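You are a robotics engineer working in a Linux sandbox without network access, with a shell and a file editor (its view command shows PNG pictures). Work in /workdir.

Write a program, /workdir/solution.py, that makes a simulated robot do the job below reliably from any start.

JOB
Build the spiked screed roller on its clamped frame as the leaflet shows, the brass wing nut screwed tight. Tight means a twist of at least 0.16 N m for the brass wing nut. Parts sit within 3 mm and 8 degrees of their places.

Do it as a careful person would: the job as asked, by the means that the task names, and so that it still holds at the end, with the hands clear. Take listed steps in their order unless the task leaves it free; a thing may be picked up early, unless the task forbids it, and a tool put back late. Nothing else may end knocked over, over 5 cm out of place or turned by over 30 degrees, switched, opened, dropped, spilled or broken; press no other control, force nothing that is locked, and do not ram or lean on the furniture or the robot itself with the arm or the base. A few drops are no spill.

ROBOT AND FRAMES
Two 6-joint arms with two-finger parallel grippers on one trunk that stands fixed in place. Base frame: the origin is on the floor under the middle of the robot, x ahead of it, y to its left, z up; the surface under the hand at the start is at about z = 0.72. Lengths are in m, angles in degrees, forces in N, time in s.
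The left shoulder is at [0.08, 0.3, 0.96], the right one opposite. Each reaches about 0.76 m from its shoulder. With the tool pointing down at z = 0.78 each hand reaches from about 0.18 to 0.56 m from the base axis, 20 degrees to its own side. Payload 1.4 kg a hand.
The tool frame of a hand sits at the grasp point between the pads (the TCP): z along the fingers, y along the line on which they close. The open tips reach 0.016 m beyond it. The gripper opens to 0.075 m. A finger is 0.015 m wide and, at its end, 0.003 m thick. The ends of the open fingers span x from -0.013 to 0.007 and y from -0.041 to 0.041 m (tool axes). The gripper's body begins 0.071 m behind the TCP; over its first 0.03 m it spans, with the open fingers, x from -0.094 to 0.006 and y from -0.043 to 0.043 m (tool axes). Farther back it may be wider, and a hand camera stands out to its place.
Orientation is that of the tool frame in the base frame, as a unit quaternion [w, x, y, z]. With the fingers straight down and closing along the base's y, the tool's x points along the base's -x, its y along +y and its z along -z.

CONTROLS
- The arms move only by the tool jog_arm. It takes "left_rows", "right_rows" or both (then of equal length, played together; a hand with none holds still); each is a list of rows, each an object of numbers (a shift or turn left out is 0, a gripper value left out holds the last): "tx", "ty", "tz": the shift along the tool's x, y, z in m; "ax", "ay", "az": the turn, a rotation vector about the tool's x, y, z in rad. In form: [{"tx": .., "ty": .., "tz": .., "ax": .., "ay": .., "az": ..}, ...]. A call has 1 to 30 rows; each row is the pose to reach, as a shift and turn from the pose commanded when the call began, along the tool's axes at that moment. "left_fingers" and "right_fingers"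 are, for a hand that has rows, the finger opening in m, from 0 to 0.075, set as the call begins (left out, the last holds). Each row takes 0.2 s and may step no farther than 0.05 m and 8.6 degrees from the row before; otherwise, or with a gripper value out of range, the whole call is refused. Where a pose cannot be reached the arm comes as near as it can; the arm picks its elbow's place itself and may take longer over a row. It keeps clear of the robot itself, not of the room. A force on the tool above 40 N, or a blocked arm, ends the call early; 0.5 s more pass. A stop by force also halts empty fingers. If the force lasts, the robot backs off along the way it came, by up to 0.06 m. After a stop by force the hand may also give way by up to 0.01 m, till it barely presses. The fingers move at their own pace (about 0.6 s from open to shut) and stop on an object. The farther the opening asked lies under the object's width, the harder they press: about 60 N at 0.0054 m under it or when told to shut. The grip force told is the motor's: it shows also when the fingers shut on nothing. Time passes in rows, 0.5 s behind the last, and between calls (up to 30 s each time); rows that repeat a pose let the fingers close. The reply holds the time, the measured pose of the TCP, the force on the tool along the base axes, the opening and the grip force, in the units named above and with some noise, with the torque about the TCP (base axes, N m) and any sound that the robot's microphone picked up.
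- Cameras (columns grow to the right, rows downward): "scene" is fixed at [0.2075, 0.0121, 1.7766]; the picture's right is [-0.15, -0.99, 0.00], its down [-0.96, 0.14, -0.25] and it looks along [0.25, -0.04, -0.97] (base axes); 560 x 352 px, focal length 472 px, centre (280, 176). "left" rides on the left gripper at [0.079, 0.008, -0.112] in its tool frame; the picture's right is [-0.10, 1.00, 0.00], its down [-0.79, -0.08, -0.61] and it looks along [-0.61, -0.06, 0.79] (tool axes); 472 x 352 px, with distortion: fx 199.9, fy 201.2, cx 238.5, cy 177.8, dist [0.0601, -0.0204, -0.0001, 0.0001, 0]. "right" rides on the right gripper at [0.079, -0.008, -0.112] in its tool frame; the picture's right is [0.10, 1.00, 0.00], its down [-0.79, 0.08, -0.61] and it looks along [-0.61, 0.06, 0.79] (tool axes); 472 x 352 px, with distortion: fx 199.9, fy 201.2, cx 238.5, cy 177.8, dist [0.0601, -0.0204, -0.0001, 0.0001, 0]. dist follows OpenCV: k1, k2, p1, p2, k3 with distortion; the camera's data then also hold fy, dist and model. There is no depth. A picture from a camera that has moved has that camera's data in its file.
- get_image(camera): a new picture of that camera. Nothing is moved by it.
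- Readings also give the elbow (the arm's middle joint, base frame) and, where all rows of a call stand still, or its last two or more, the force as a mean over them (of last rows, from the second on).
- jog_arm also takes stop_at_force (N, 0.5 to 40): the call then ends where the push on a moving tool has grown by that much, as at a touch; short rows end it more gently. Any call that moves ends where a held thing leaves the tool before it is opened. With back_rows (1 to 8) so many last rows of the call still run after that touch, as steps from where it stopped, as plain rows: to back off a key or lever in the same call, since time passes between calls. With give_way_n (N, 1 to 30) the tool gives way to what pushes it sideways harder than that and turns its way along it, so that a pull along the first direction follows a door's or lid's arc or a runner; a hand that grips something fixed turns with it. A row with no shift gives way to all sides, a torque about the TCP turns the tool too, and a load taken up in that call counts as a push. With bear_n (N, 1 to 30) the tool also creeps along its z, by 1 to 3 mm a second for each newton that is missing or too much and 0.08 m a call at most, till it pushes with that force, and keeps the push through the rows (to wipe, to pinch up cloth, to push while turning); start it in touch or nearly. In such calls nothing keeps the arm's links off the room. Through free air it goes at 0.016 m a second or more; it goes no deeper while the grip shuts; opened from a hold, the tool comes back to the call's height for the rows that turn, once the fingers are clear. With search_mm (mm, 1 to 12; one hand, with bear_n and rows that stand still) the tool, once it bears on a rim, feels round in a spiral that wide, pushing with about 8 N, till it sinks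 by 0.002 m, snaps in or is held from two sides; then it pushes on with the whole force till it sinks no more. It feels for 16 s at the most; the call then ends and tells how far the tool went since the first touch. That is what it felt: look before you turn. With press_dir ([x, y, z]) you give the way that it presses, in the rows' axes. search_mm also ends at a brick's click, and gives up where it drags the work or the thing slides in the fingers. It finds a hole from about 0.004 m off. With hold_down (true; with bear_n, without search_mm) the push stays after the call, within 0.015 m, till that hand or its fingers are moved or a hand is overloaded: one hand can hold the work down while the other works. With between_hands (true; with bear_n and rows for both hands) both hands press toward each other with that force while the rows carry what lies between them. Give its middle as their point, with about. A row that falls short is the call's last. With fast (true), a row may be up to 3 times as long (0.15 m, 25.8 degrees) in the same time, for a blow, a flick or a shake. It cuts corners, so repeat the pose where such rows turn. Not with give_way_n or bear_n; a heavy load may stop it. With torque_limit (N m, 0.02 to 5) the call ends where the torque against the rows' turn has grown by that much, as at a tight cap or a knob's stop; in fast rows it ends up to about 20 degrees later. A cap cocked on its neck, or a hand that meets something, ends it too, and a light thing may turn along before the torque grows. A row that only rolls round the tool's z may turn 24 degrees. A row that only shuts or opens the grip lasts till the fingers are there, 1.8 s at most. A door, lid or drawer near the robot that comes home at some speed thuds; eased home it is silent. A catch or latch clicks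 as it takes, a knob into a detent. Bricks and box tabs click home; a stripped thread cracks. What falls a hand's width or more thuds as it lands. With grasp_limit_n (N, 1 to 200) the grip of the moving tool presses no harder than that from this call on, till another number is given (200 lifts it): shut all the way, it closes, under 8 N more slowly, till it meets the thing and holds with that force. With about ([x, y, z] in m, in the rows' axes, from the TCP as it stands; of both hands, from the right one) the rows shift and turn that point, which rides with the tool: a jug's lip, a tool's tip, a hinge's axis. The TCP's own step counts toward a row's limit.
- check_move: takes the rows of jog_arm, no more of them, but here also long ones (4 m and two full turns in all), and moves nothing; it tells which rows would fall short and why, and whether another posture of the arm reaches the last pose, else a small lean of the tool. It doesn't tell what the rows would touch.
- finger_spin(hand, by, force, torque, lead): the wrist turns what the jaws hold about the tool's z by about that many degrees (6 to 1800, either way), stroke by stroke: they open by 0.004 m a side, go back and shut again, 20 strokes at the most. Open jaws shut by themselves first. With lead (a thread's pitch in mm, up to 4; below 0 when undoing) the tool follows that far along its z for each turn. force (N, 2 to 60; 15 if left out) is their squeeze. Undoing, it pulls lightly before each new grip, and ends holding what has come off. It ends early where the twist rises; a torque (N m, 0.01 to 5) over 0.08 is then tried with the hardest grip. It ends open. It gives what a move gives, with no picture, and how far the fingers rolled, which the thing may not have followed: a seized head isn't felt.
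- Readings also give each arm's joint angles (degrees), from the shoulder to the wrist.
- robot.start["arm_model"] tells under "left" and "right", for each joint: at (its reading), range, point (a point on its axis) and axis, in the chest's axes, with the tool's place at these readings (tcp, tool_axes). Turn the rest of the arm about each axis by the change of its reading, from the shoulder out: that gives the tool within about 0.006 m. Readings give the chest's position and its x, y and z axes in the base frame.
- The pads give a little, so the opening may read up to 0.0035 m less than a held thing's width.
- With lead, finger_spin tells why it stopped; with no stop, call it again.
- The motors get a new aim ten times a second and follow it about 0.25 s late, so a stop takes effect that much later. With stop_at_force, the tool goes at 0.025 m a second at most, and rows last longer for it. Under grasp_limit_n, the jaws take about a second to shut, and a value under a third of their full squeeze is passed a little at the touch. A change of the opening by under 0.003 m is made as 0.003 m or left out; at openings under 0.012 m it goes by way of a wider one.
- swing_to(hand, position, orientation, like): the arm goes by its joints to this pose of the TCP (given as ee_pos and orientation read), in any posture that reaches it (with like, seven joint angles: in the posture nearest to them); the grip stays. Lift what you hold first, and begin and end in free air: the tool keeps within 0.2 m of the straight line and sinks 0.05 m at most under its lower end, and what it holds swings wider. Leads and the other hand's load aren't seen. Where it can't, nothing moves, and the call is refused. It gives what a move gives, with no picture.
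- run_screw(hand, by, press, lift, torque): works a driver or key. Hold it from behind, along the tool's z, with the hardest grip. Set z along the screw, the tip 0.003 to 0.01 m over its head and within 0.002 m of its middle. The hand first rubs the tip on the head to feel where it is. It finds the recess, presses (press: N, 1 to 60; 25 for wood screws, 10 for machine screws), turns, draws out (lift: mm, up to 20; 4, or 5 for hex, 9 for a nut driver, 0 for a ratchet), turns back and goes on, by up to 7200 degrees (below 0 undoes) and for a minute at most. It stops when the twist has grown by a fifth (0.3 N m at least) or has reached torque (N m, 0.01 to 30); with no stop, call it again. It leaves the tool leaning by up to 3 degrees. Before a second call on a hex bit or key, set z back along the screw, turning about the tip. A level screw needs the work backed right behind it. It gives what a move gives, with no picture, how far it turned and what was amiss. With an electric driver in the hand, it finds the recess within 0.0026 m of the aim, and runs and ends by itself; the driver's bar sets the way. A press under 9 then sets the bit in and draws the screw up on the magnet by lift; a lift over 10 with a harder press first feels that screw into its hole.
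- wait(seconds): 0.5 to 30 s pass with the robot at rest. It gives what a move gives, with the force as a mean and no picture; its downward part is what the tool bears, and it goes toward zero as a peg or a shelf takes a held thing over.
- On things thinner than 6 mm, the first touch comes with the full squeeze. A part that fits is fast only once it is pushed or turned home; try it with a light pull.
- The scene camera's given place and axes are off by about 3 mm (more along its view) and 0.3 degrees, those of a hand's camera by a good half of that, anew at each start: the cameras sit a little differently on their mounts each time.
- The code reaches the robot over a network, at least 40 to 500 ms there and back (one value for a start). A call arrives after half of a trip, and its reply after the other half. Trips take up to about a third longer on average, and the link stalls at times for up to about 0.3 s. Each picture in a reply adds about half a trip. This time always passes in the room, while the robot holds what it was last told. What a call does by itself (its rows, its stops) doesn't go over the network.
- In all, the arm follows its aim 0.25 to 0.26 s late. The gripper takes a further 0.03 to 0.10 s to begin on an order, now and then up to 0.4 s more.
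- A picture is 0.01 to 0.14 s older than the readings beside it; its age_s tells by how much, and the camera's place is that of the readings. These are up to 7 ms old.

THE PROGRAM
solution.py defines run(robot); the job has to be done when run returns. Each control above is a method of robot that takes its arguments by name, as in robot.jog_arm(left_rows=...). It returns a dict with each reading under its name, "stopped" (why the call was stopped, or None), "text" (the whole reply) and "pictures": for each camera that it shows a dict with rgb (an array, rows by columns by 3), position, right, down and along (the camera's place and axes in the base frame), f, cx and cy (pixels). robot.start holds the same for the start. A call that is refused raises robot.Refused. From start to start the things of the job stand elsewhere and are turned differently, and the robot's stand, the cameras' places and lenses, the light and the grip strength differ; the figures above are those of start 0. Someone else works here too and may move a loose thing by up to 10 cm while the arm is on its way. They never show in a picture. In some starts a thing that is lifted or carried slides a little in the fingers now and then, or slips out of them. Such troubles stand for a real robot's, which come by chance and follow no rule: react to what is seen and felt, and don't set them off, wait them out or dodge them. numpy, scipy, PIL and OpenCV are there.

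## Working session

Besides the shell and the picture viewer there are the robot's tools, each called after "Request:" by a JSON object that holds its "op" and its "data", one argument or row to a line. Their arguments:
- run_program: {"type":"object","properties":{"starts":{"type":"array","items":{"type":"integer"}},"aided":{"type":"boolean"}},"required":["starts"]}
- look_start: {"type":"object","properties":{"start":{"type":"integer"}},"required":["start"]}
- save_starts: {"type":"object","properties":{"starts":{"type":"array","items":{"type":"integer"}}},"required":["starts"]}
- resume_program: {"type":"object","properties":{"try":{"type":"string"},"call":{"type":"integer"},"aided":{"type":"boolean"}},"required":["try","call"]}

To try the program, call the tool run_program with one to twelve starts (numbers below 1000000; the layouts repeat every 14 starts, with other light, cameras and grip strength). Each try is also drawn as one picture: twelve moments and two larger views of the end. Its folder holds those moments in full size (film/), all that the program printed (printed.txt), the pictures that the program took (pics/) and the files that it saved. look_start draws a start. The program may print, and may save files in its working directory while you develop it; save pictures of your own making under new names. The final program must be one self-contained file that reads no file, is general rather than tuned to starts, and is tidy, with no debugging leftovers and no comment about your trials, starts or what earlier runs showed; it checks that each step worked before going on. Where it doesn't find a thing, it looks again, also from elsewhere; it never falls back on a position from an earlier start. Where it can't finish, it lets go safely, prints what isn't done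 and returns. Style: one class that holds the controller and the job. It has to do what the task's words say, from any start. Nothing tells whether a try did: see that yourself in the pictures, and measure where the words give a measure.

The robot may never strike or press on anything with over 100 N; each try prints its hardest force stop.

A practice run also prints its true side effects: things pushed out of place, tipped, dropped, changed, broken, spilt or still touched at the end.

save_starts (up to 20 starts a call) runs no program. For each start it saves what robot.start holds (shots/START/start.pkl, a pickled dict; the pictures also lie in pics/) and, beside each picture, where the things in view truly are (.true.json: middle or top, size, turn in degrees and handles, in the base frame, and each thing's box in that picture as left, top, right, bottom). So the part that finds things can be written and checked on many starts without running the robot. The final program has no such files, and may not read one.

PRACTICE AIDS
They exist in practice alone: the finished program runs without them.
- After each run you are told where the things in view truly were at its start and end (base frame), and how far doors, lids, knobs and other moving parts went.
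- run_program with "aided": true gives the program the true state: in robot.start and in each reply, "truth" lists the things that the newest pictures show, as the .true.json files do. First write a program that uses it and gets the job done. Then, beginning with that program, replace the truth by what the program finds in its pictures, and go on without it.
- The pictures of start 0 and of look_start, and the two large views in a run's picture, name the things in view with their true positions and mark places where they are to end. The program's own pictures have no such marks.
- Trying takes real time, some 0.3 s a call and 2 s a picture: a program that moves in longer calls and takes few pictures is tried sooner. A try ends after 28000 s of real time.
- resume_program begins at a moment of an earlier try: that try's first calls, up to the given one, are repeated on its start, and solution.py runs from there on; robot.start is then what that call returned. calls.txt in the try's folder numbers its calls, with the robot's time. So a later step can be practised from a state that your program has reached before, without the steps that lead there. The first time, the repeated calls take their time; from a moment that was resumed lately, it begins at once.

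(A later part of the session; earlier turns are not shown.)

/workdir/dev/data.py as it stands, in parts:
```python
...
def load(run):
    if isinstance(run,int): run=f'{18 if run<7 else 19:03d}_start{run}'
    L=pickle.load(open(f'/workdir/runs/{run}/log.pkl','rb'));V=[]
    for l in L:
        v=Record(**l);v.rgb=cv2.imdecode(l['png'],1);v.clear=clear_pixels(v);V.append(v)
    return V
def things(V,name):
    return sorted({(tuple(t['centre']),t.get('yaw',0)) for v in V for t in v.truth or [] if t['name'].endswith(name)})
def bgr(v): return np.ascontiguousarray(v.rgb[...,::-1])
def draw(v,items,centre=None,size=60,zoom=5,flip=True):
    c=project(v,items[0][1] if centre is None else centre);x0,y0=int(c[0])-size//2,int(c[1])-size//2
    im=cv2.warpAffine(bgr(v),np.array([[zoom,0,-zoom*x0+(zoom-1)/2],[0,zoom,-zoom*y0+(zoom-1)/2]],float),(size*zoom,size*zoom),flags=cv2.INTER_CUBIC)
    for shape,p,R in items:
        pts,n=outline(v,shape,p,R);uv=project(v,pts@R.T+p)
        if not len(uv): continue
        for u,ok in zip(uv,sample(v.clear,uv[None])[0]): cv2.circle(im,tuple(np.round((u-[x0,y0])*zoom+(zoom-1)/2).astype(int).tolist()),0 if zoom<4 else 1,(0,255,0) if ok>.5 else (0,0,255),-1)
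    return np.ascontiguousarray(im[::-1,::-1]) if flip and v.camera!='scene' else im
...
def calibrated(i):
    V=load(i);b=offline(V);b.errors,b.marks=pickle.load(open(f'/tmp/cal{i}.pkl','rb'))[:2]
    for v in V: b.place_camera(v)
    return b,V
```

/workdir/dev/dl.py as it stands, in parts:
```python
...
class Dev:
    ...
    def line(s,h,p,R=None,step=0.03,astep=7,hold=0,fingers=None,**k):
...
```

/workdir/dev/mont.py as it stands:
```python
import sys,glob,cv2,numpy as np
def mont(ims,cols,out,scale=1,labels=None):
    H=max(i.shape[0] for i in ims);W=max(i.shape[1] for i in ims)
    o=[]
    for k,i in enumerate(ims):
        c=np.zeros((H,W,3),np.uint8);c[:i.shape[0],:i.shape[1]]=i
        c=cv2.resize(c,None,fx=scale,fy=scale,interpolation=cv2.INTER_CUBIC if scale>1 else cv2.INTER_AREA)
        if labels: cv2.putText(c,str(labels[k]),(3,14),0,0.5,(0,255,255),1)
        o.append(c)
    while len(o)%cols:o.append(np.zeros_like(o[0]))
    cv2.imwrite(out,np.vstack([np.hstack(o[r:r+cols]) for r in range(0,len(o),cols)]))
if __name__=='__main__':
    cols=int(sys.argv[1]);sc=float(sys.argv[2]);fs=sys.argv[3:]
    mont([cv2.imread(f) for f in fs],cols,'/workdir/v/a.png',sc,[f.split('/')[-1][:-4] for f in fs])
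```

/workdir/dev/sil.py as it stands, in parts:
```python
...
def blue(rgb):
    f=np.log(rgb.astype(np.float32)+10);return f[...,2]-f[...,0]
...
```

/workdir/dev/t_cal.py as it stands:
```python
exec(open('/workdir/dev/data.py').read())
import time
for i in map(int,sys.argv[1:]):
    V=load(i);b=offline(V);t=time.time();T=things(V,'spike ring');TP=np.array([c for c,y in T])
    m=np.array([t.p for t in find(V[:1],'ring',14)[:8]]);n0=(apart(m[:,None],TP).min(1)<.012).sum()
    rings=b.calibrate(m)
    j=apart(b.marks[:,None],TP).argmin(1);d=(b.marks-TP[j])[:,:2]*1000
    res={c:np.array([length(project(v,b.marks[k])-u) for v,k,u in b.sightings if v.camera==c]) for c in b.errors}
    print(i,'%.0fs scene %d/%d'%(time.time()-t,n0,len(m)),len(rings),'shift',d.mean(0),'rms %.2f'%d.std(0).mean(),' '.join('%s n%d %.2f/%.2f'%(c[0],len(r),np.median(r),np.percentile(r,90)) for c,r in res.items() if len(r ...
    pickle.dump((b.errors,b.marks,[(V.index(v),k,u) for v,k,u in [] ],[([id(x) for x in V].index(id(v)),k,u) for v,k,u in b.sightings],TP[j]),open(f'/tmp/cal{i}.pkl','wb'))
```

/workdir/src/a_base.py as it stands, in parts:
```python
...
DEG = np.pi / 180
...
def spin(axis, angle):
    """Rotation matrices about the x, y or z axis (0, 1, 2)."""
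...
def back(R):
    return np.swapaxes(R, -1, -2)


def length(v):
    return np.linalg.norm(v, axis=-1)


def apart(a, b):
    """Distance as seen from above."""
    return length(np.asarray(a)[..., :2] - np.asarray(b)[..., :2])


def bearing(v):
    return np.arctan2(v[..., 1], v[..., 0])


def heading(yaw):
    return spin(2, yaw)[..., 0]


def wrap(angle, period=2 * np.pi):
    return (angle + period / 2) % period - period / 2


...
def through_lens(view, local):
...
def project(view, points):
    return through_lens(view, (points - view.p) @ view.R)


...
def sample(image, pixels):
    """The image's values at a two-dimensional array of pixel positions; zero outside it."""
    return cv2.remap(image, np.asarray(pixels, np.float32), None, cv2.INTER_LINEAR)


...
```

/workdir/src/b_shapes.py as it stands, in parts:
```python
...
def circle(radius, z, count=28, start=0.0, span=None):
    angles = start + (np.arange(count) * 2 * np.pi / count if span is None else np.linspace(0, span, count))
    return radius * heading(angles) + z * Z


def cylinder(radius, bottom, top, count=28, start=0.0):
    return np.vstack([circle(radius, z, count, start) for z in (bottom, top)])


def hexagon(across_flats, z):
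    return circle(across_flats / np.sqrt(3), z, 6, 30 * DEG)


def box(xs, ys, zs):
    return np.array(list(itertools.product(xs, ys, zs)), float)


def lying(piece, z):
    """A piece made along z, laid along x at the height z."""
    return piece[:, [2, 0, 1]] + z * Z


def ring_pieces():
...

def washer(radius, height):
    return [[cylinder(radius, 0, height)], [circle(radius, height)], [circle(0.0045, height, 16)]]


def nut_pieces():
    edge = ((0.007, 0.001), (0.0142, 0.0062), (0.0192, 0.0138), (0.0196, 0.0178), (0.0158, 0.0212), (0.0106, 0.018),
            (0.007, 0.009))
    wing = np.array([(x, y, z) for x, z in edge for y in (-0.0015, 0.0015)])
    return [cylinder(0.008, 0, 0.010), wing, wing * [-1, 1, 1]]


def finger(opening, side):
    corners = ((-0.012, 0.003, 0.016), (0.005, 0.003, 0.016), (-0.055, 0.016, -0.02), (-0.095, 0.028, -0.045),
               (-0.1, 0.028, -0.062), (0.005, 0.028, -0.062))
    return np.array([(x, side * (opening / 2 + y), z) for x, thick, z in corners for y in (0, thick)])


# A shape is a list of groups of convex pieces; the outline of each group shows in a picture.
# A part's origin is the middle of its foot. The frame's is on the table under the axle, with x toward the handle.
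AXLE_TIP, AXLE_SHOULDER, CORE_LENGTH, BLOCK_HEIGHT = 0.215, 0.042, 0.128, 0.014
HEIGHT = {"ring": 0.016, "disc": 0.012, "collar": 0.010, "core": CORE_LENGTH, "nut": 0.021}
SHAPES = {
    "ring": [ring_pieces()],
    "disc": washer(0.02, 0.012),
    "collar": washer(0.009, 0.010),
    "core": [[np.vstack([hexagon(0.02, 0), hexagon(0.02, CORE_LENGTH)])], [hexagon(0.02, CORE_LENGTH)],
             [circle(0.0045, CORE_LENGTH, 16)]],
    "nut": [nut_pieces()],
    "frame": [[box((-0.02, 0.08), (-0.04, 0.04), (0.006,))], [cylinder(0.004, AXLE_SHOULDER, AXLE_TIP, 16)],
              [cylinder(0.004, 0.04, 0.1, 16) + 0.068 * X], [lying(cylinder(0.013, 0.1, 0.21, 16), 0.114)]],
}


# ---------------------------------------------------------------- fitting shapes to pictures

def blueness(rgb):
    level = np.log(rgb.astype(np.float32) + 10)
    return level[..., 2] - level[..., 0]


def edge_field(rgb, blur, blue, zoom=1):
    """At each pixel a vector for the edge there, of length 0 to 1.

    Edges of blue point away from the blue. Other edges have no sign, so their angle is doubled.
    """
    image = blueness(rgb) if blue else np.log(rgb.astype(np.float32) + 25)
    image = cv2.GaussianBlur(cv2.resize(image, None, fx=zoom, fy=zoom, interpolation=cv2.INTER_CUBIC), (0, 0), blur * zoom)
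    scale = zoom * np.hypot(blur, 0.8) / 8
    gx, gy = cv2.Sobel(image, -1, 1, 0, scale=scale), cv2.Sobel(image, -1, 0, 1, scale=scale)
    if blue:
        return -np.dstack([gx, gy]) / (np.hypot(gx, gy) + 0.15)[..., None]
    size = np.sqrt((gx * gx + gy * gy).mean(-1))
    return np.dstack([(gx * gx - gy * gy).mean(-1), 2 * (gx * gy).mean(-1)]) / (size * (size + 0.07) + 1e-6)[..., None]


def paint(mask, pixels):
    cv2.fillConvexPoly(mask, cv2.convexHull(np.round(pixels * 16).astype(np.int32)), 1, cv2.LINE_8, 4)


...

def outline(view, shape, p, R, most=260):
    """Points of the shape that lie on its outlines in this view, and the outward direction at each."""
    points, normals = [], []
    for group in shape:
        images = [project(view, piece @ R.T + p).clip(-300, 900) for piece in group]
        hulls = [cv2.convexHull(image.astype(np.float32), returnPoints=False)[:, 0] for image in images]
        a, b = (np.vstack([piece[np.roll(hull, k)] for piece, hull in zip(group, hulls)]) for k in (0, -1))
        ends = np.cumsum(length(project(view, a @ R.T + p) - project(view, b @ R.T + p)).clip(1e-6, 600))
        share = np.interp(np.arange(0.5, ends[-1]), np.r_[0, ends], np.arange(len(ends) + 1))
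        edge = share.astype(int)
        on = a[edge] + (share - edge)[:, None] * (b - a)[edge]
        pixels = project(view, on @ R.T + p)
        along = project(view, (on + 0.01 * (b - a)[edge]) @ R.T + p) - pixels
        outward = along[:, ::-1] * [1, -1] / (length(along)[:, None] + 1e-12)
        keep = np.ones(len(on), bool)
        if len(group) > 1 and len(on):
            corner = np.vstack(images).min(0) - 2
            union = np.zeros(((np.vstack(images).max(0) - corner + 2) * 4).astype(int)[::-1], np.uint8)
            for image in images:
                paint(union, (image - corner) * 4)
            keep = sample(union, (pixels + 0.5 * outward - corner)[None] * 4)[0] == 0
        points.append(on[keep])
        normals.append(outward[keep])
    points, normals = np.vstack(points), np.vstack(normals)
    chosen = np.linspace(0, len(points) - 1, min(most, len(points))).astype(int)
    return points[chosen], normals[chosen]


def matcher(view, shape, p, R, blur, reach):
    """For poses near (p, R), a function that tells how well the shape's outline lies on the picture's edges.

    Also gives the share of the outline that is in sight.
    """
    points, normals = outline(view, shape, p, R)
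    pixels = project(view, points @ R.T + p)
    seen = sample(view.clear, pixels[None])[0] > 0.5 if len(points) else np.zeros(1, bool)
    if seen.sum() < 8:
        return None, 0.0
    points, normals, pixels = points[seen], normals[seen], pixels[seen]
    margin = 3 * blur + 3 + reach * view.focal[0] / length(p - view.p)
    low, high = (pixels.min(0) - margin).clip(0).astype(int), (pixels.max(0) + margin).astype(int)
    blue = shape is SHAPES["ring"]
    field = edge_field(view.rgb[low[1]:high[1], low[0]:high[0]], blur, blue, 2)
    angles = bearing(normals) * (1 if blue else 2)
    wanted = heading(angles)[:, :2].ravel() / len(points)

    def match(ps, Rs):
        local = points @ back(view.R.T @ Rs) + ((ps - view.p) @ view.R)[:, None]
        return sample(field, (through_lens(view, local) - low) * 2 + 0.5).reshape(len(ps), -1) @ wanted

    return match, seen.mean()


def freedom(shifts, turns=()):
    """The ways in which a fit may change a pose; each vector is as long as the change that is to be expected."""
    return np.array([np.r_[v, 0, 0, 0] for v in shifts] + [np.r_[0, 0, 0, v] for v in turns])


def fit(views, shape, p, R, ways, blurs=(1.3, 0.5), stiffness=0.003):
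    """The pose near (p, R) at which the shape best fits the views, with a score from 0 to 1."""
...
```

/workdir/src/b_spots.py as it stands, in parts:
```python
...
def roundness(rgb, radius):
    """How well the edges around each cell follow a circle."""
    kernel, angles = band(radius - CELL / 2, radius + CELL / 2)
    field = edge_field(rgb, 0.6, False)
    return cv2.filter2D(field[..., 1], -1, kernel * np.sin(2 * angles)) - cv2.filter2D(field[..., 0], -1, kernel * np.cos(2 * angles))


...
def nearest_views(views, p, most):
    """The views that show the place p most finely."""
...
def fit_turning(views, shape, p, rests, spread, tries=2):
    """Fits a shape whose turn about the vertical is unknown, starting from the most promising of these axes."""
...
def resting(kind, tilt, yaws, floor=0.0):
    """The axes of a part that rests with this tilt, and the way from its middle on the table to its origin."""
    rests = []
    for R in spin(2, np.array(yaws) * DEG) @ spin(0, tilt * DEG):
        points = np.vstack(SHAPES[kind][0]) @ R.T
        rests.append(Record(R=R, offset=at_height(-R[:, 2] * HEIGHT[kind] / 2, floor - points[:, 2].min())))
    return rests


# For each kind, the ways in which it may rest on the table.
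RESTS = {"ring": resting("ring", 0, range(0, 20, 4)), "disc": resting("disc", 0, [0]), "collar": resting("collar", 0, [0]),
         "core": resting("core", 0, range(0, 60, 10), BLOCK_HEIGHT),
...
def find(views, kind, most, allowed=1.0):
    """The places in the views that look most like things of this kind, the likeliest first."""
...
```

View /workdir/v/a.png

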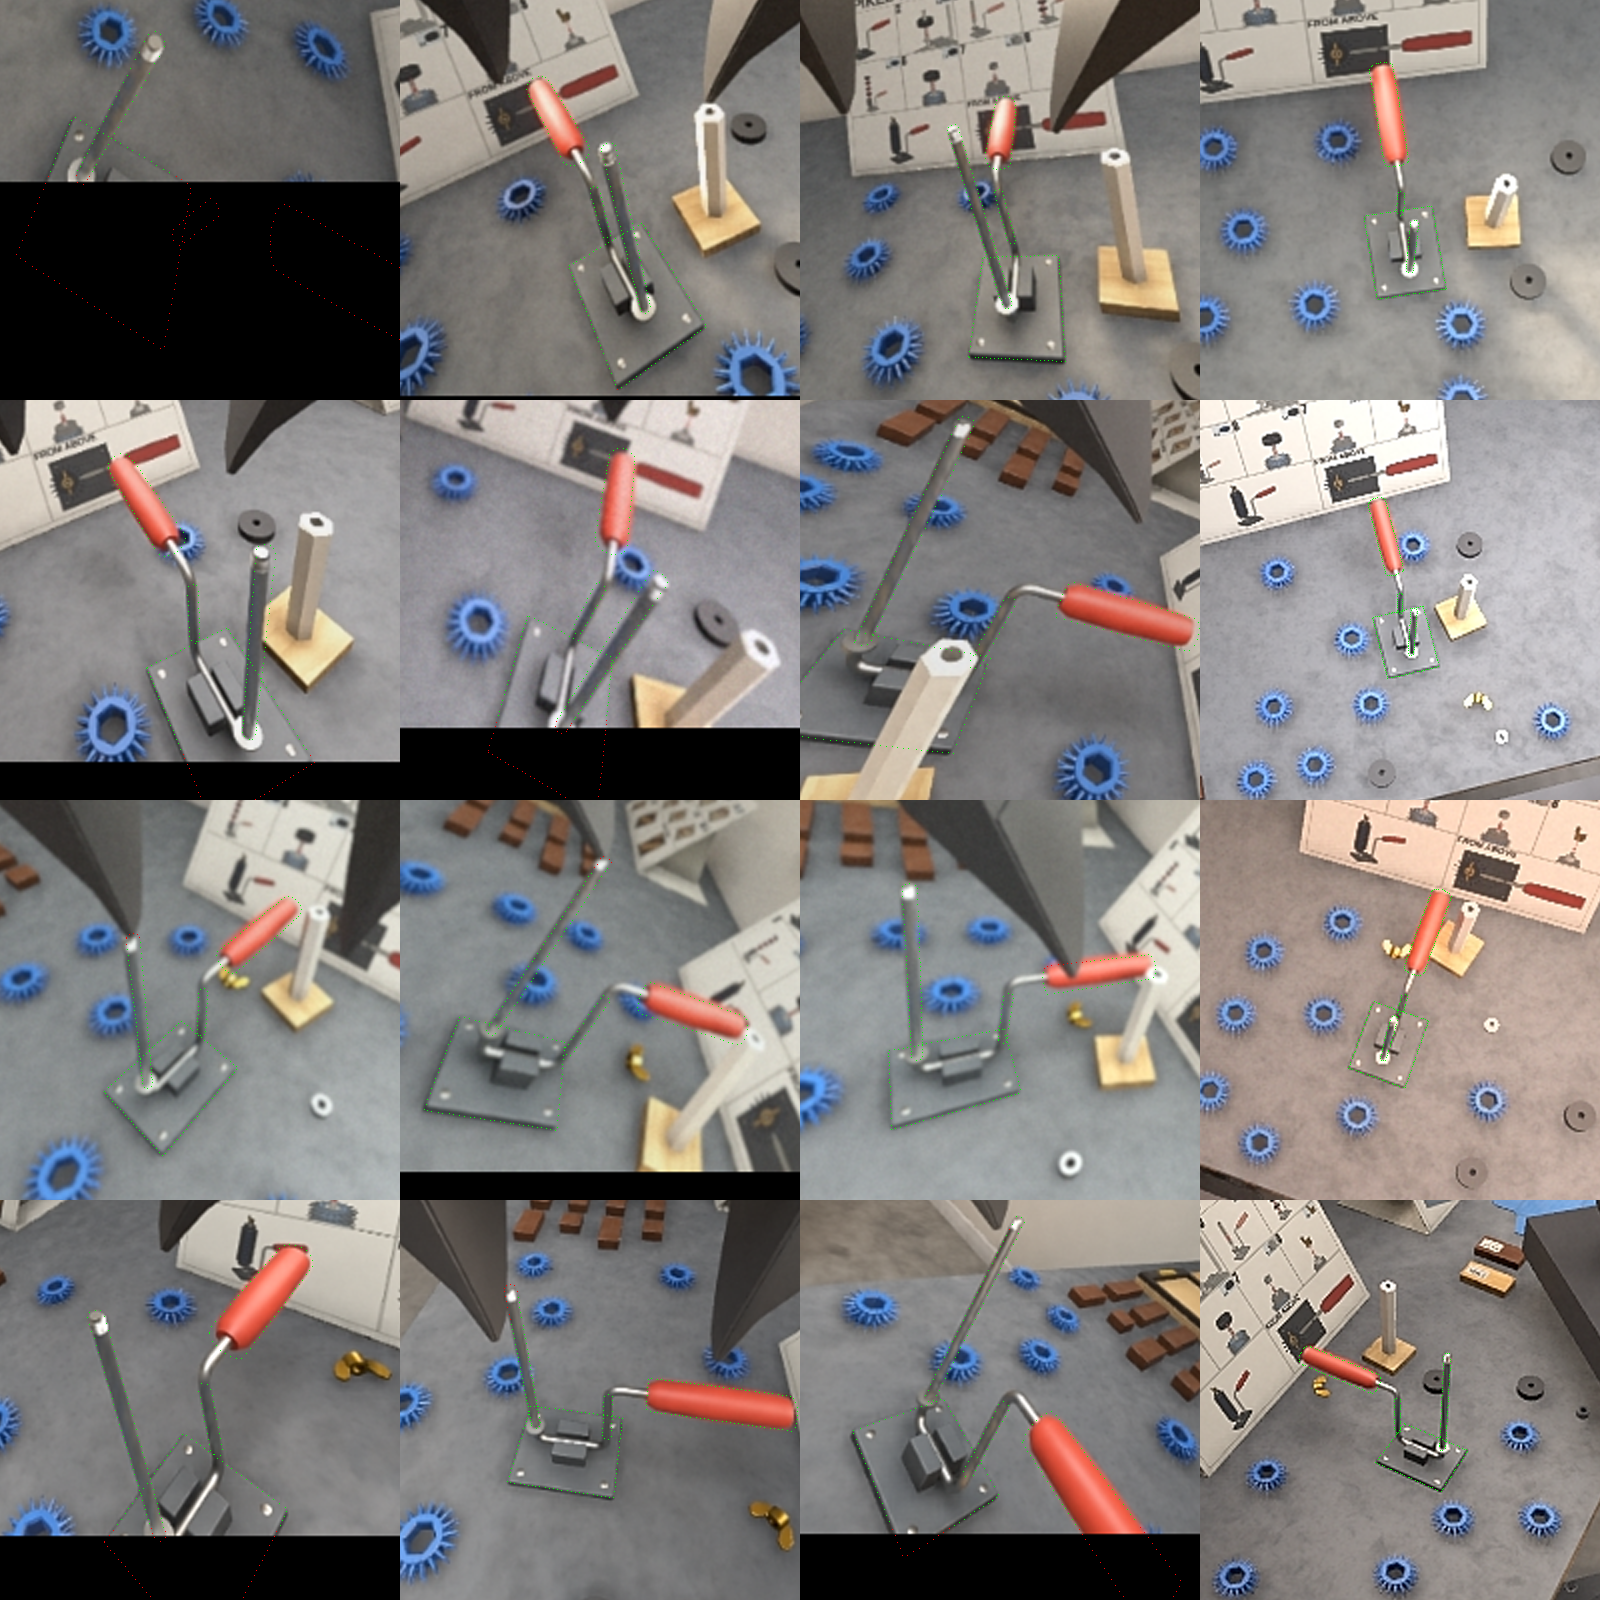

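```bash
cd /workdir && cat > /tmp/a.py <<'E'
exec(open('/workdir/dev/data.py').read())
ims=[];C=[]
for i in range(14):
    b,V=calibrated(i);f=find(V,'nut',1)[0];T=things(V,'brass wing nut')[0]
    W=nearest_views(V,f.p,4)
    print(i,'%.2f'%f.score,'yaw %.0f'%(wrap(bearing(f.R[:,0])-T[1]*DEG,np.pi)/DEG),'tilt %.0f'%(np.arccos(f.R[2,2])/DEG),[round(float(length(v.p-f.p)),2) for v in W])
    for v in W:
        if v.camera!='scene': C.append((length(v.p-f.p),v,f))
C.sort(key=lambda c:c[0])
for d,v,f in C[:8]:
    c=f.p+.01*f.R[:,2]
    ims+=[draw(v,[],centre=c,size=56,zoom=7),draw(v,[(SHAPES['nut'],f.p,f.R)],centre=c,size=56,zoom=7)]
mont(ims,4,'/workdir/v/a.png',0.8)
E
python /tmp/a.py
```

```text
0 0.45 yaw 1 tilt 90 [1.13, 0.53, 0.53, 0.56]
1 0.42 yaw 3 tilt 90 [0.42, 0.42, 0.43, 0.46]
2 0.36 yaw -1 tilt 90 [0.4, 0.4, 0.42, 0.43]
3 0.41 yaw 1 tilt 90 [0.39, 0.4, 0.43, 0.43]
4 0.37 yaw -1 tilt 90 [0.43, 0.44, 0.45, 0.47]
5 0.42 yaw 6 tilt 90 [0.4, 0.42, 0.42, 0.44]
6 0.34 yaw 48 tilt 90 [1.17, 0.55, 0.58, 0.64]
7 0.40 yaw -5 tilt 90 [0.4, 0.41, 0.44, 1.1]
8 0.43 yaw 3 tilt 90 [0.42, 0.45, 0.49, 0.5]
9 0.43 yaw 2 tilt 90 [0.39, 0.4, 0.43, 0.43]
10 0.43 yaw 2 tilt 90 [0.43, 0.48, 1.1, 0.51]
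11 0.47 yaw 3 tilt 90 [0.4, 0.42, 0.45, 0.47]
12 0.46 yaw 2 tilt 90 [0.39, 0.44, 0.48, 0.5]
13 0.37 yaw 3 tilt 90 [0.4, 0.41, 0.42, 0.42]
```

View /workdir/v/a.png

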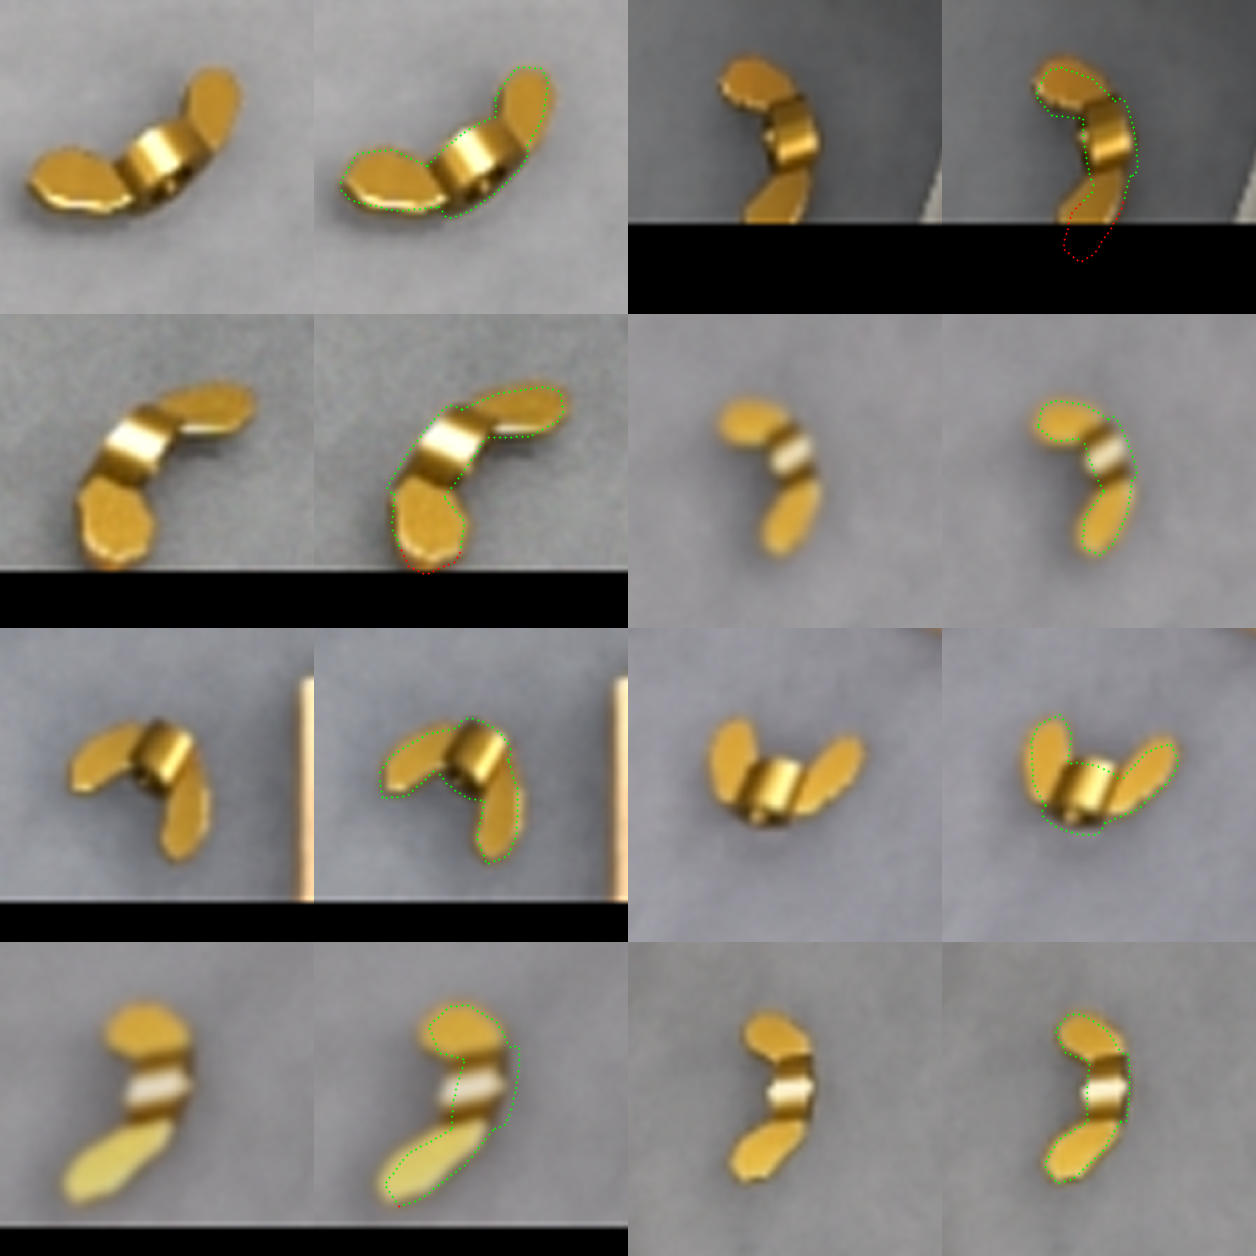

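```bash
cd /workdir && python - <<'E'
s=open('src/b_shapes.py').read()
s=s.replace('''def edge_field(rgb, blur, blue, zoom=1):
    """At each pixel a vector for the edge there, of length 0 to 1.

    Edges of blue point away from the blue. Other edges have no sign, so their angle is doubled.
    """
    image = blueness(rgb) if blue else np.log(rgb.astype(np.float32) + 25)''','''def edge_field(rgb, blur, tint, zoom=1):
    """At each pixel a vector for the edge there, of length 0 to 1.

    With a tint (1: blue, -1: yellow) it points away from that colour. Otherwise it has no sign, so its angle is doubled.
    """
    image = tint * blueness(rgb) if tint else np.log(rgb.astype(np.float32) + 25)''')
s=s.replace("    if blue:\n        return -np.dstack","    if tint:\n        return -np.dstack")
s=s.replace('''    blue = shape is SHAPES["ring"]
    field = edge_field(view.rgb[low[1]:high[1], low[0]:high[0]], blur, blue, 2)
    angles = bearing(normals) * (1 if blue else 2)''','''    field = edge_field(view.rgb[low[1]:high[1], low[0]:high[0]], blur, shape.tint, 2)
    angles = bearing(normals) * (1 if shape.tint else 2)''')
s=s.replace("    for group in shape:\n","    for group in shape.groups:\n")
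a=s.index('def washer');b=s.index('def finger')
s=s[:a]+'''def solid(*groups, tint=0):
    """A shape made of groups of convex pieces; the outline of each group shows in a picture."""
    return Record(groups=groups, tint=tint)


def washer(radius, height):
    return solid([cylinder(radius, 0, height)], [circle(radius, height)], [circle(0.0045, height, 16)])


def nut_pieces(cx=0.0125, cz=0.0115, a=0.011, b=0.0056, lean=55, thick=0.0015, r=0.008, h=0.010):
    oval = (circle(1, 0, 16) * [a, b, 0]) @ spin(2, lean * DEG).T + [cx, cz, 0]
    wing = np.vstack([oval + side * thick * Z for side in (-1, 1)])[:, [0, 2, 1]]
    return [cylinder(r, 0, h), wing, wing * [-1, 1, 1]]


'''+s[b:]
a=s.index('# A shape is a list');b=s.index('# ---------------------------------------------------------------- fitting')
s=s[:a]+'''# A part's origin is the middle of its foot. The frame's is on the table under the axle, with x toward the handle.
AXLE_TIP, AXLE_SHOULDER, BLOCK_HEIGHT = 0.215, 0.042, 0.014
HEIGHT = {"ring": 0.016, "disc": 0.012, "collar": 0.010, "core": 0.128, "nut": 0.021}
SHAPES = {
    "ring": solid(ring_pieces(), tint=1),
    "disc": washer(0.02, HEIGHT["disc"]),
    "collar": washer(0.009, HEIGHT["collar"]),
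    "core": solid([np.vstack([hexagon(0.02, 0), hexagon(0.02, HEIGHT["core"])])], [hexagon(0.02, HEIGHT["core"])],
                  [circle(0.0045, HEIGHT["core"], 16)]),
    "nut": solid(nut_pieces(), tint=-1),
    "frame": solid([box((-0.02, 0.08), (-0.04, 0.04), (0.006,))], [cylinder(0.004, AXLE_SHOULDER, AXLE_TIP, 16)],
                   [cylinder(0.004, 0.04, 0.1, 16) + 0.068 * X], [lying(cylinder(0.013, 0.1, 0.21, 16), 0.114)]),
}


'''+s[b:]
open('src/b_shapes.py','w').write(s)
s=open('src/b_spots.py').read()
s=s.replace('SHAPES[kind][0]','SHAPES[kind].groups[0]').replace('CORE_LENGTH','HEIGHT["core"]').replace("edge_field(rgb, 0.6, False)","edge_field(rgb, 0.6, 0)")
open('src/b_spots.py','w').write(s)
E
cat > /tmp/a.py <<'E'
exec(open('/workdir/dev/data.py').read())
from scipy.optimize import minimize
C=[]
for i in range(14):
    b,V=calibrated(i);f=find(V,'nut',1)[0];T=things(V,'brass wing nut')[0]
    W=nearest_views(V,f.p,4)
    print(i,'%.2f'%f.score,'yaw %.0f'%(wrap(bearing(f.R[:,0])-T[1]*DEG,np.pi)/DEG),'tilt %.0f'%(np.arccos(f.R[2,2])/DEG),end='; ')
    if i==6: continue
    for v in W:
        if v.camera!='scene': C.append((length(v.p-f.p),v,f))
C.sort(key=lambda c:c[0]);C=C[:24]
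x=np.array([.0125,.0115,.011,.0056,55,.0015,.008,.010]);u=np.array([.001]*4+[5,.0005,.001,.001])
for it in range(3):
    S=solid(nut_pieces(*x),tint=-1)
    F=[fit([v],S,f.p,f.R,freedom([.002*X,.002*Y],[3*DEG*Z])) for d,v,f in C]
    def cost(y):
        S=solid(nut_pieces(*(x+u*y)),tint=-1)
        return -np.mean([matcher(v,S,g.p,g.R,.5,.003)[0](g.p[None],g.R[None])[0] for (d,v,f),g in zip(C,F)])
    r=minimize(cost,np.zeros(8),method='Nelder-Mead',options=dict(maxfev=200,initial_simplex=np.vstack([np.zeros(8),np.eye(8)*.7])))
    print(cost(np.zeros(8)),r.fun);x=x+u*r.x;print(x*[1000,1000,1000,1000,1,1000,1000,1000])
ims=[];S=solid(nut_pieces(*x),tint=-1);P=np.vstack(S.groups[0]);print(P.min(0)*1000,P.max(0)*1000)
for (d,v,f),g in list(zip(C,F))[:8]: ims+=[draw(v,[(S,g.p,g.R)],centre=g.p+.01*g.R[:,2],size=44,zoom=7)]
mont(ims,4,'/workdir/v/a.png')
E
python /tmp/a.py
```

```text
0 0.51 yaw 2 tilt 90; 1 0.50 yaw -4 tilt 90; 2 0.42 yaw 0 tilt 90; 3 0.51 yaw 2 tilt 90; 4 0.48 yaw -9 tilt 90; 5 0.59 yaw 9 tilt 90; 6 0.43 yaw 48 tilt 90; 7 0.43 yaw 4 tilt 90; 8 0.36 yaw 9 tilt 90; 9 0.55 yaw 2 tilt 90; 10 0.49 yaw 2 tilt 90; 11 0.58 yaw 1 tilt 90; 12 0.59 yaw -1 tilt 90; 13 0.44 yaw -0 tilt 90; -0.5335752725779186 -0.5456734911333788
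[11.89 10.55 11.29  5.78 58.25  1.5   7.7  10.6 ]
-0.5469982170948368 -0.547824680057157
[11.88 10.55 11.22  5.77 58.23  1.5   7.7  10.6 ]
-0.5469674244280456 -0.5483298227164437
[11.7  10.38 11.29  5.72 56.85  1.6   7.71 10.58]
[-19.46  -7.71   0.  ] [19.46  7.71 20.31]
```

View /workdir/v/a.png

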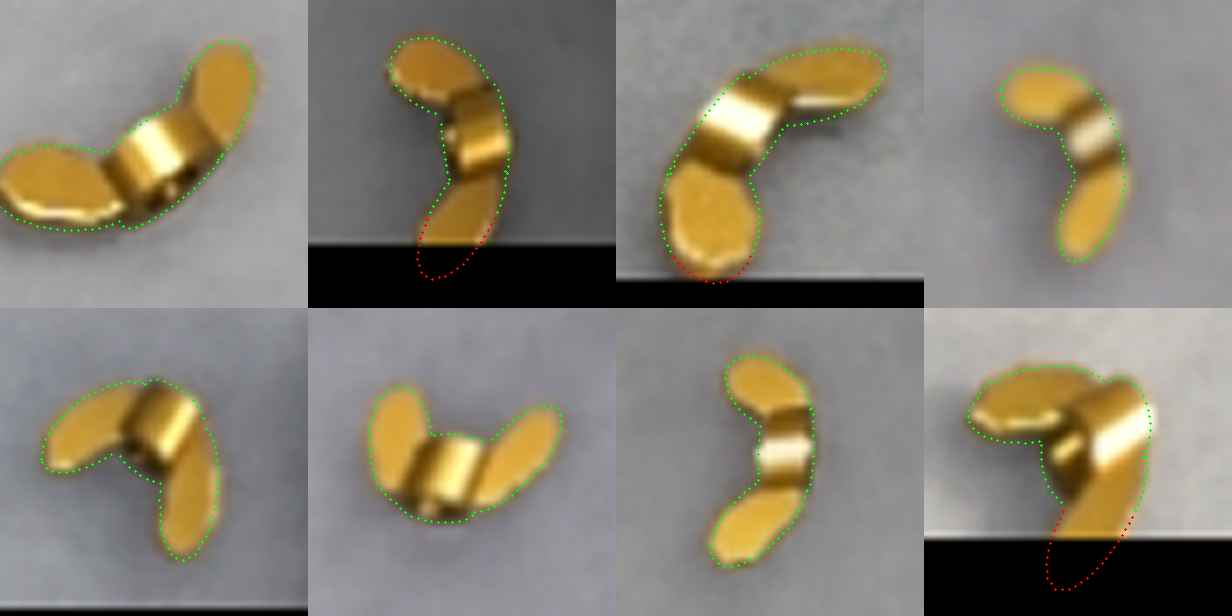

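```bash
cd /workdir && python - <<'E'
s=open('src/b_shapes.py').read()
a=s.index('def nut_pieces');b=s.index('def finger')
s=s[:a]+'''def nut_pieces():
    oval = (circle(1, 0, 16) * [0.0114, 0.0058, 0]) @ spin(2, 57 * DEG).T + [0.012, 0.0107, 0]
    wing = np.vstack([oval + side * 0.0015 * Z for side in (-1, 1)])[:, [0, 2, 1]]
    return [cylinder(0.008, 0, 0.0105), wing, wing * [-1, 1, 1]]


'''+s[b:]
open('src/b_shapes.py','w').write(s)
E
cat > /tmp/a.py <<'E'
exec(open('/workdir/dev/data.py').read())
res={};err=[]
for i in range(0,14,1):
    b,V=calibrated(i);T=things(V,'spike ring');TP=np.array([c for c,y in T])
    for m in b.marks[:5]:
        yaw=T[apart(m,TP).argmin()][1]*DEG
        for v in [v for v in nearest_views(V,m,3) if v.camera!='scene'][:1]:
            f=fit_turning([v],SHAPES['ring'],m,RESTS['ring'],.002)
            if f.seen<.95: continue
            y0=bearing(f.R[:,0]);e=wrap(y0-yaw,20*DEG);err.append(e/DEG)
            if abs(e)>4*DEG: continue
            for AF in (.0208,.022,.0232):
                S=solid([hexagon(AF,.016)])
                sc=[fit([v],S,f.p,spin(2,yaw+e+k*20*DEG),freedom([.0004*X,.0004*Y]),(.5,)).score for k in range(3)]
                res.setdefault(AF,[]).append(sc)
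print(np.sort(np.abs(err)).round(1))
for AF,r in res.items():
    r=np.array(r);d=r[:,0]-r[:,1:].max(1);print(AF,len(r),r.mean(0),(d>0).mean(),np.sort(d)[:8])
E
python /tmp/a.py
```

```text
[ 0.   0.   0.1  0.1  0.1  0.2  0.2  0.2  0.2  0.2  0.2  0.2  0.2  0.2  0.3  0.3  0.3  0.3  0.3  0.3  0.3  0.3  0.3  0.4  0.4  0.4  0.4  0.4  0.5  0.5  0.6  0.6  0.7
  0.7  0.7  0.7  0.7  0.7  0.8  0.8  0.9  1.2  1.3  1.4  1.8  2.2  2.9  7.9  8.7  9.2  9.2  9.3  9.6  9.6  9.7 10. ]
0.0208 47 [0.72 0.5  0.51] 1.0 [0.07 0.08 0.1  0.11 0.14 0.15 0.16 0.17]
0.022 47 [0.72 0.5  0.51] 1.0 [0.06 0.07 0.11 0.11 0.14 0.14 0.16 0.16]
0.0232 47 [0.7  0.47 0.48] 1.0 [0.06 0.1  0.12 0.13 0.13 0.14 0.15 0.15]
```

```bash
cd /workdir && python - <<'E'
s=open('src/b_shapes.py').read()
s=s.replace('''    return Record(groups=groups, tint=tint)''','''    return [Record(pieces=pieces, tint=tint) for pieces in groups]''')
s=s.replace('''"ring": solid(ring_pieces(), tint=1),''','''"ring": solid(ring_pieces(), tint=1) + solid([hexagon(0.0215, HEIGHT["ring"])]),''')
a=s.index('def outline');b=s.index('def freedom')
s=s[:a]+'''def outline(view, pieces, p, R, most=200):
    """Points on the outline of a group of pieces in this view, and the outward direction at each."""
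    images = [project(view, piece @ R.T + p).clip(-300, 900) for piece in pieces]
    hulls = [cv2.convexHull(image.astype(np.float32), returnPoints=False)[:, 0] for image in images]
    a, b = (np.vstack([piece[np.roll(hull, k)] for piece, hull in zip(pieces, hulls)]) for k in (0, -1))
    ends = np.cumsum(length(project(view, a @ R.T + p) - project(view, b @ R.T + p)).clip(0.2, 600))
    share = np.interp(np.arange(0.1, ends[-1]), np.r_[0, ends], np.arange(len(ends) + 1))
    edge = share.astype(int)
    points = a[edge] + (share - edge)[:, None] * (b - a)[edge]
    pixels = project(view, points @ R.T + p)
    along = project(view, (points + 0.01 * (b - a)[edge]) @ R.T + p) - pixels
    outward = along[:, ::-1] * [1, -1] / (length(along)[:, None] + 1e-12)
    outer = np.arange(len(points))
    if len(pieces) > 1:
        corner = np.vstack(images).min(0) - 2
        union = np.zeros(((np.vstack(images).max(0) - corner + 2) * 4).astype(int)[::-1], np.uint8)
        for image in images:
            paint(union, (image - corner) * 4)
        outer = outer[sample(union, (pixels + 0.5 * outward - corner)[None, :30000] * 4)[0] == 0]
    chosen = outer[np.linspace(0, len(outer) - 1, min(most, len(outer))).astype(int)]
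    return points[chosen], outward[chosen]


def matcher(view, shape, p, R, blur, reach):
    """For poses near (p, R), a function that tells how well the shape's outlines lie on the picture's edges.

    Also gives the share of the outlines that is in sight.
    """
    tints = sorted({group.tint for group in shape})
    points, wanted = [], []
    for group in shape:
        on, outward = outline(view, group.pieces, p, R)
        vectors = np.zeros((len(on), len(tints), 2))
        vectors[:, tints.index(group.tint)] = heading(bearing(outward) * (1 if group.tint else 2))[:, :2]
        points.append(on)
        wanted.append(vectors / np.sqrt(max(len(on), 1)))
    points, wanted = np.vstack(points), np.vstack(wanted)
    pixels = project(view, points @ R.T + p)
    seen = sample(view.clear, pixels[None])[0] > 0.5
    if seen.sum() < 8:
        return None, 0.0
    points, pixels, wanted = points[seen], pixels[seen], wanted[seen].ravel() / length(wanted[seen]).sum()
    margin = 3 * blur + 3 + reach * view.focal[0] / length(p - view.p)
    low, high = (pixels.min(0) - margin).clip(0).astype(int), (pixels.max(0) + margin).astype(int)
    field = np.dstack([edge_field(view.rgb[low[1]:high[1], low[0]:high[0]], blur, tint, 2) for tint in tints])

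    def match(ps, Rs):
        local = points @ back(view.R.T @ Rs) + ((ps - view.p) @ view.R)[:, None]
        return sample(field, (through_lens(view, local) - low) * 2 + 0.5).reshape(len(ps), -1) @ wanted

    return match, seen.mean()


'''+s[b:]
open('src/b_shapes.py','w').write(s)
s=open('src/b_spots.py').read()
s=s.replace('SHAPES[kind].groups[0]','SHAPES[kind][0].pieces').replace('resting("ring", 0, range(0, 20, 4))','resting("ring", 0, range(0, 60, 5))')
open('src/b_spots.py','w').write(s)
s=open('dev/data.py').read()
s=s.replace('''    for shape,p,R in items:
        pts,n=outline(v,shape,p,R);''','''    for g,p,R in [(g,p,R) for shape,p,R in items for g in shape]:
        pts,n=outline(v,g.pieces,p,R);''')
open('dev/data.py','w').write(s)
E
(python dev/t_cal.py 0 1 2 3 4 5 6 > /tmp/o1 2>&1 &  python dev/t_cal.py 7 8 9 10 11 12 13 > /tmp/o2 2>&1; wait); cat /tmp/o1 /tmp/o2
cat > /tmp/a.py <<'E'
exec(open('/workdir/dev/data.py').read())
F=pickle.load(open('/tmp/frames.pkl','rb'));ims=[]
for i in range(14):
    b,V=calibrated(i);p,R=F[i]
    G=np.dstack(np.meshgrid(np.arange(.36,-.32,-.002),np.arange(.44,-.44,-.002),[0.],indexing='ij'))@R.T+p
    im=sample(bgr(V[0]),project(V[0],G))
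    for x in (.2,.25,.3): cv2.line(im,(0,int((.36-x)/.002)),(12,int((.36-x)/.002)),(0,0,255))
    ims.append(im)
mont(ims,4,'/workdir/v/a.png',1,list(range(14)))
E
python /tmp/a.py
```

```text
0 10s scene 8/8 8 shift [-4.9  -3.08] rms 0.98 l n73 0.27/0.45 r n81 0.23/0.58 s n8 0.15/0.24 yaw [-0. -1. -0.  1. -0.  0. -0.  0.]
1 8s scene 8/8 8 shift [3.19 1.48] rms 0.92 l n65 0.22/0.45 r n77 0.29/0.58 s n8 0.21/0.40 yaw [ 0.  0.  0. -0. -0.  0.  0. -1.]
2 9s scene 8/8 8 shift [ 1.04 -1.47] rms 0.88 l n59 0.24/0.63 r n88 0.25/0.57 s n8 0.10/0.17 yaw [ 0. -1.  1.  1. -0.  0. -0.  1.]
3 9s scene 8/8 8 shift [-3.11  1.05] rms 0.86 l n65 0.23/0.51 r n69 0.31/0.63 s n7 0.13/0.15 yaw [ 1.  1.  0. -0. -0.  1. -1.  2.]
4 9s scene 8/8 8 shift [-0.74 -2.  ] rms 0.63 l n65 0.25/0.49 r n77 0.33/0.68 s n8 0.22/0.27 yaw [1. 1. 1. 0. 1. 1. 0. 0.]
5 9s scene 8/8 8 shift [0.5  4.05] rms 0.85 l n71 0.27/0.60 r n79 0.28/0.58 s n8 0.10/0.12 yaw [1. 0. 1. 1. 1. 1. 0. 0.]
6 8s scene 8/8 8 shift [-0.03 -2.14] rms 0.74 l n65 0.21/0.44 r n85 0.31/0.56 s n8 0.15/0.25 yaw [-1.  0. -0.  0.  0.  0.  2.  1.]
7 9s scene 8/8 8 shift [ 0.54 -3.06] rms 1.18 l n66 0.26/0.62 r n79 0.29/0.60 s n8 0.19/0.29 yaw [ 0.  0.  1.  1.  0.  0. -0. -1.]
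8 8s scene 8/8 8 shift [ 2.29 -2.54] rms 0.53 l n76 0.25/0.47 r n49 0.24/0.45 s n8 0.07/0.17 yaw [-1. -0. -1. -0.  0. -0.  0. -0.]
9 8s scene 8/8 8 shift [ 0.38 -0.57] rms 0.90 l n50 0.18/0.43 r n73 0.29/0.60 s n8 0.14/0.16 yaw [ 2.  0.  0.  0. -0.  1. -0. -0.]
10 9s scene 8/8 8 shift [ 1.12 -0.51] rms 0.93 l n69 0.23/0.53 r n79 0.32/0.62 s n8 0.09/0.17 yaw [ 0. -0.  1. -0. -0. -0. -0. -1.]
11 9s scene 8/8 8 shift [2.14 1.04] rms 0.94 l n62 0.29/0.66 r n76 0.27/0.55 s n7 0.15/0.22 yaw [ 0.  1. -0. -1.  1.  0. -0. -0.]
12 8s scene 8/8 8 shift [-0.42 -0.14] rms 0.72 l n75 0.31/0.63 r n78 0.27/0.55 s n8 0.14/0.15 yaw [-0.  0.  1. -0.  1.  1.  0.  1.]
13 8s scene 8/8 8 shift [-6.42 -1.61] rms 0.51 l n78 0.27/0.54 r n86 0.27/0.60 s n8 0.13/0.26 yaw [ 2. -0.  0.  1. -1.  0.  0.  0.]
```

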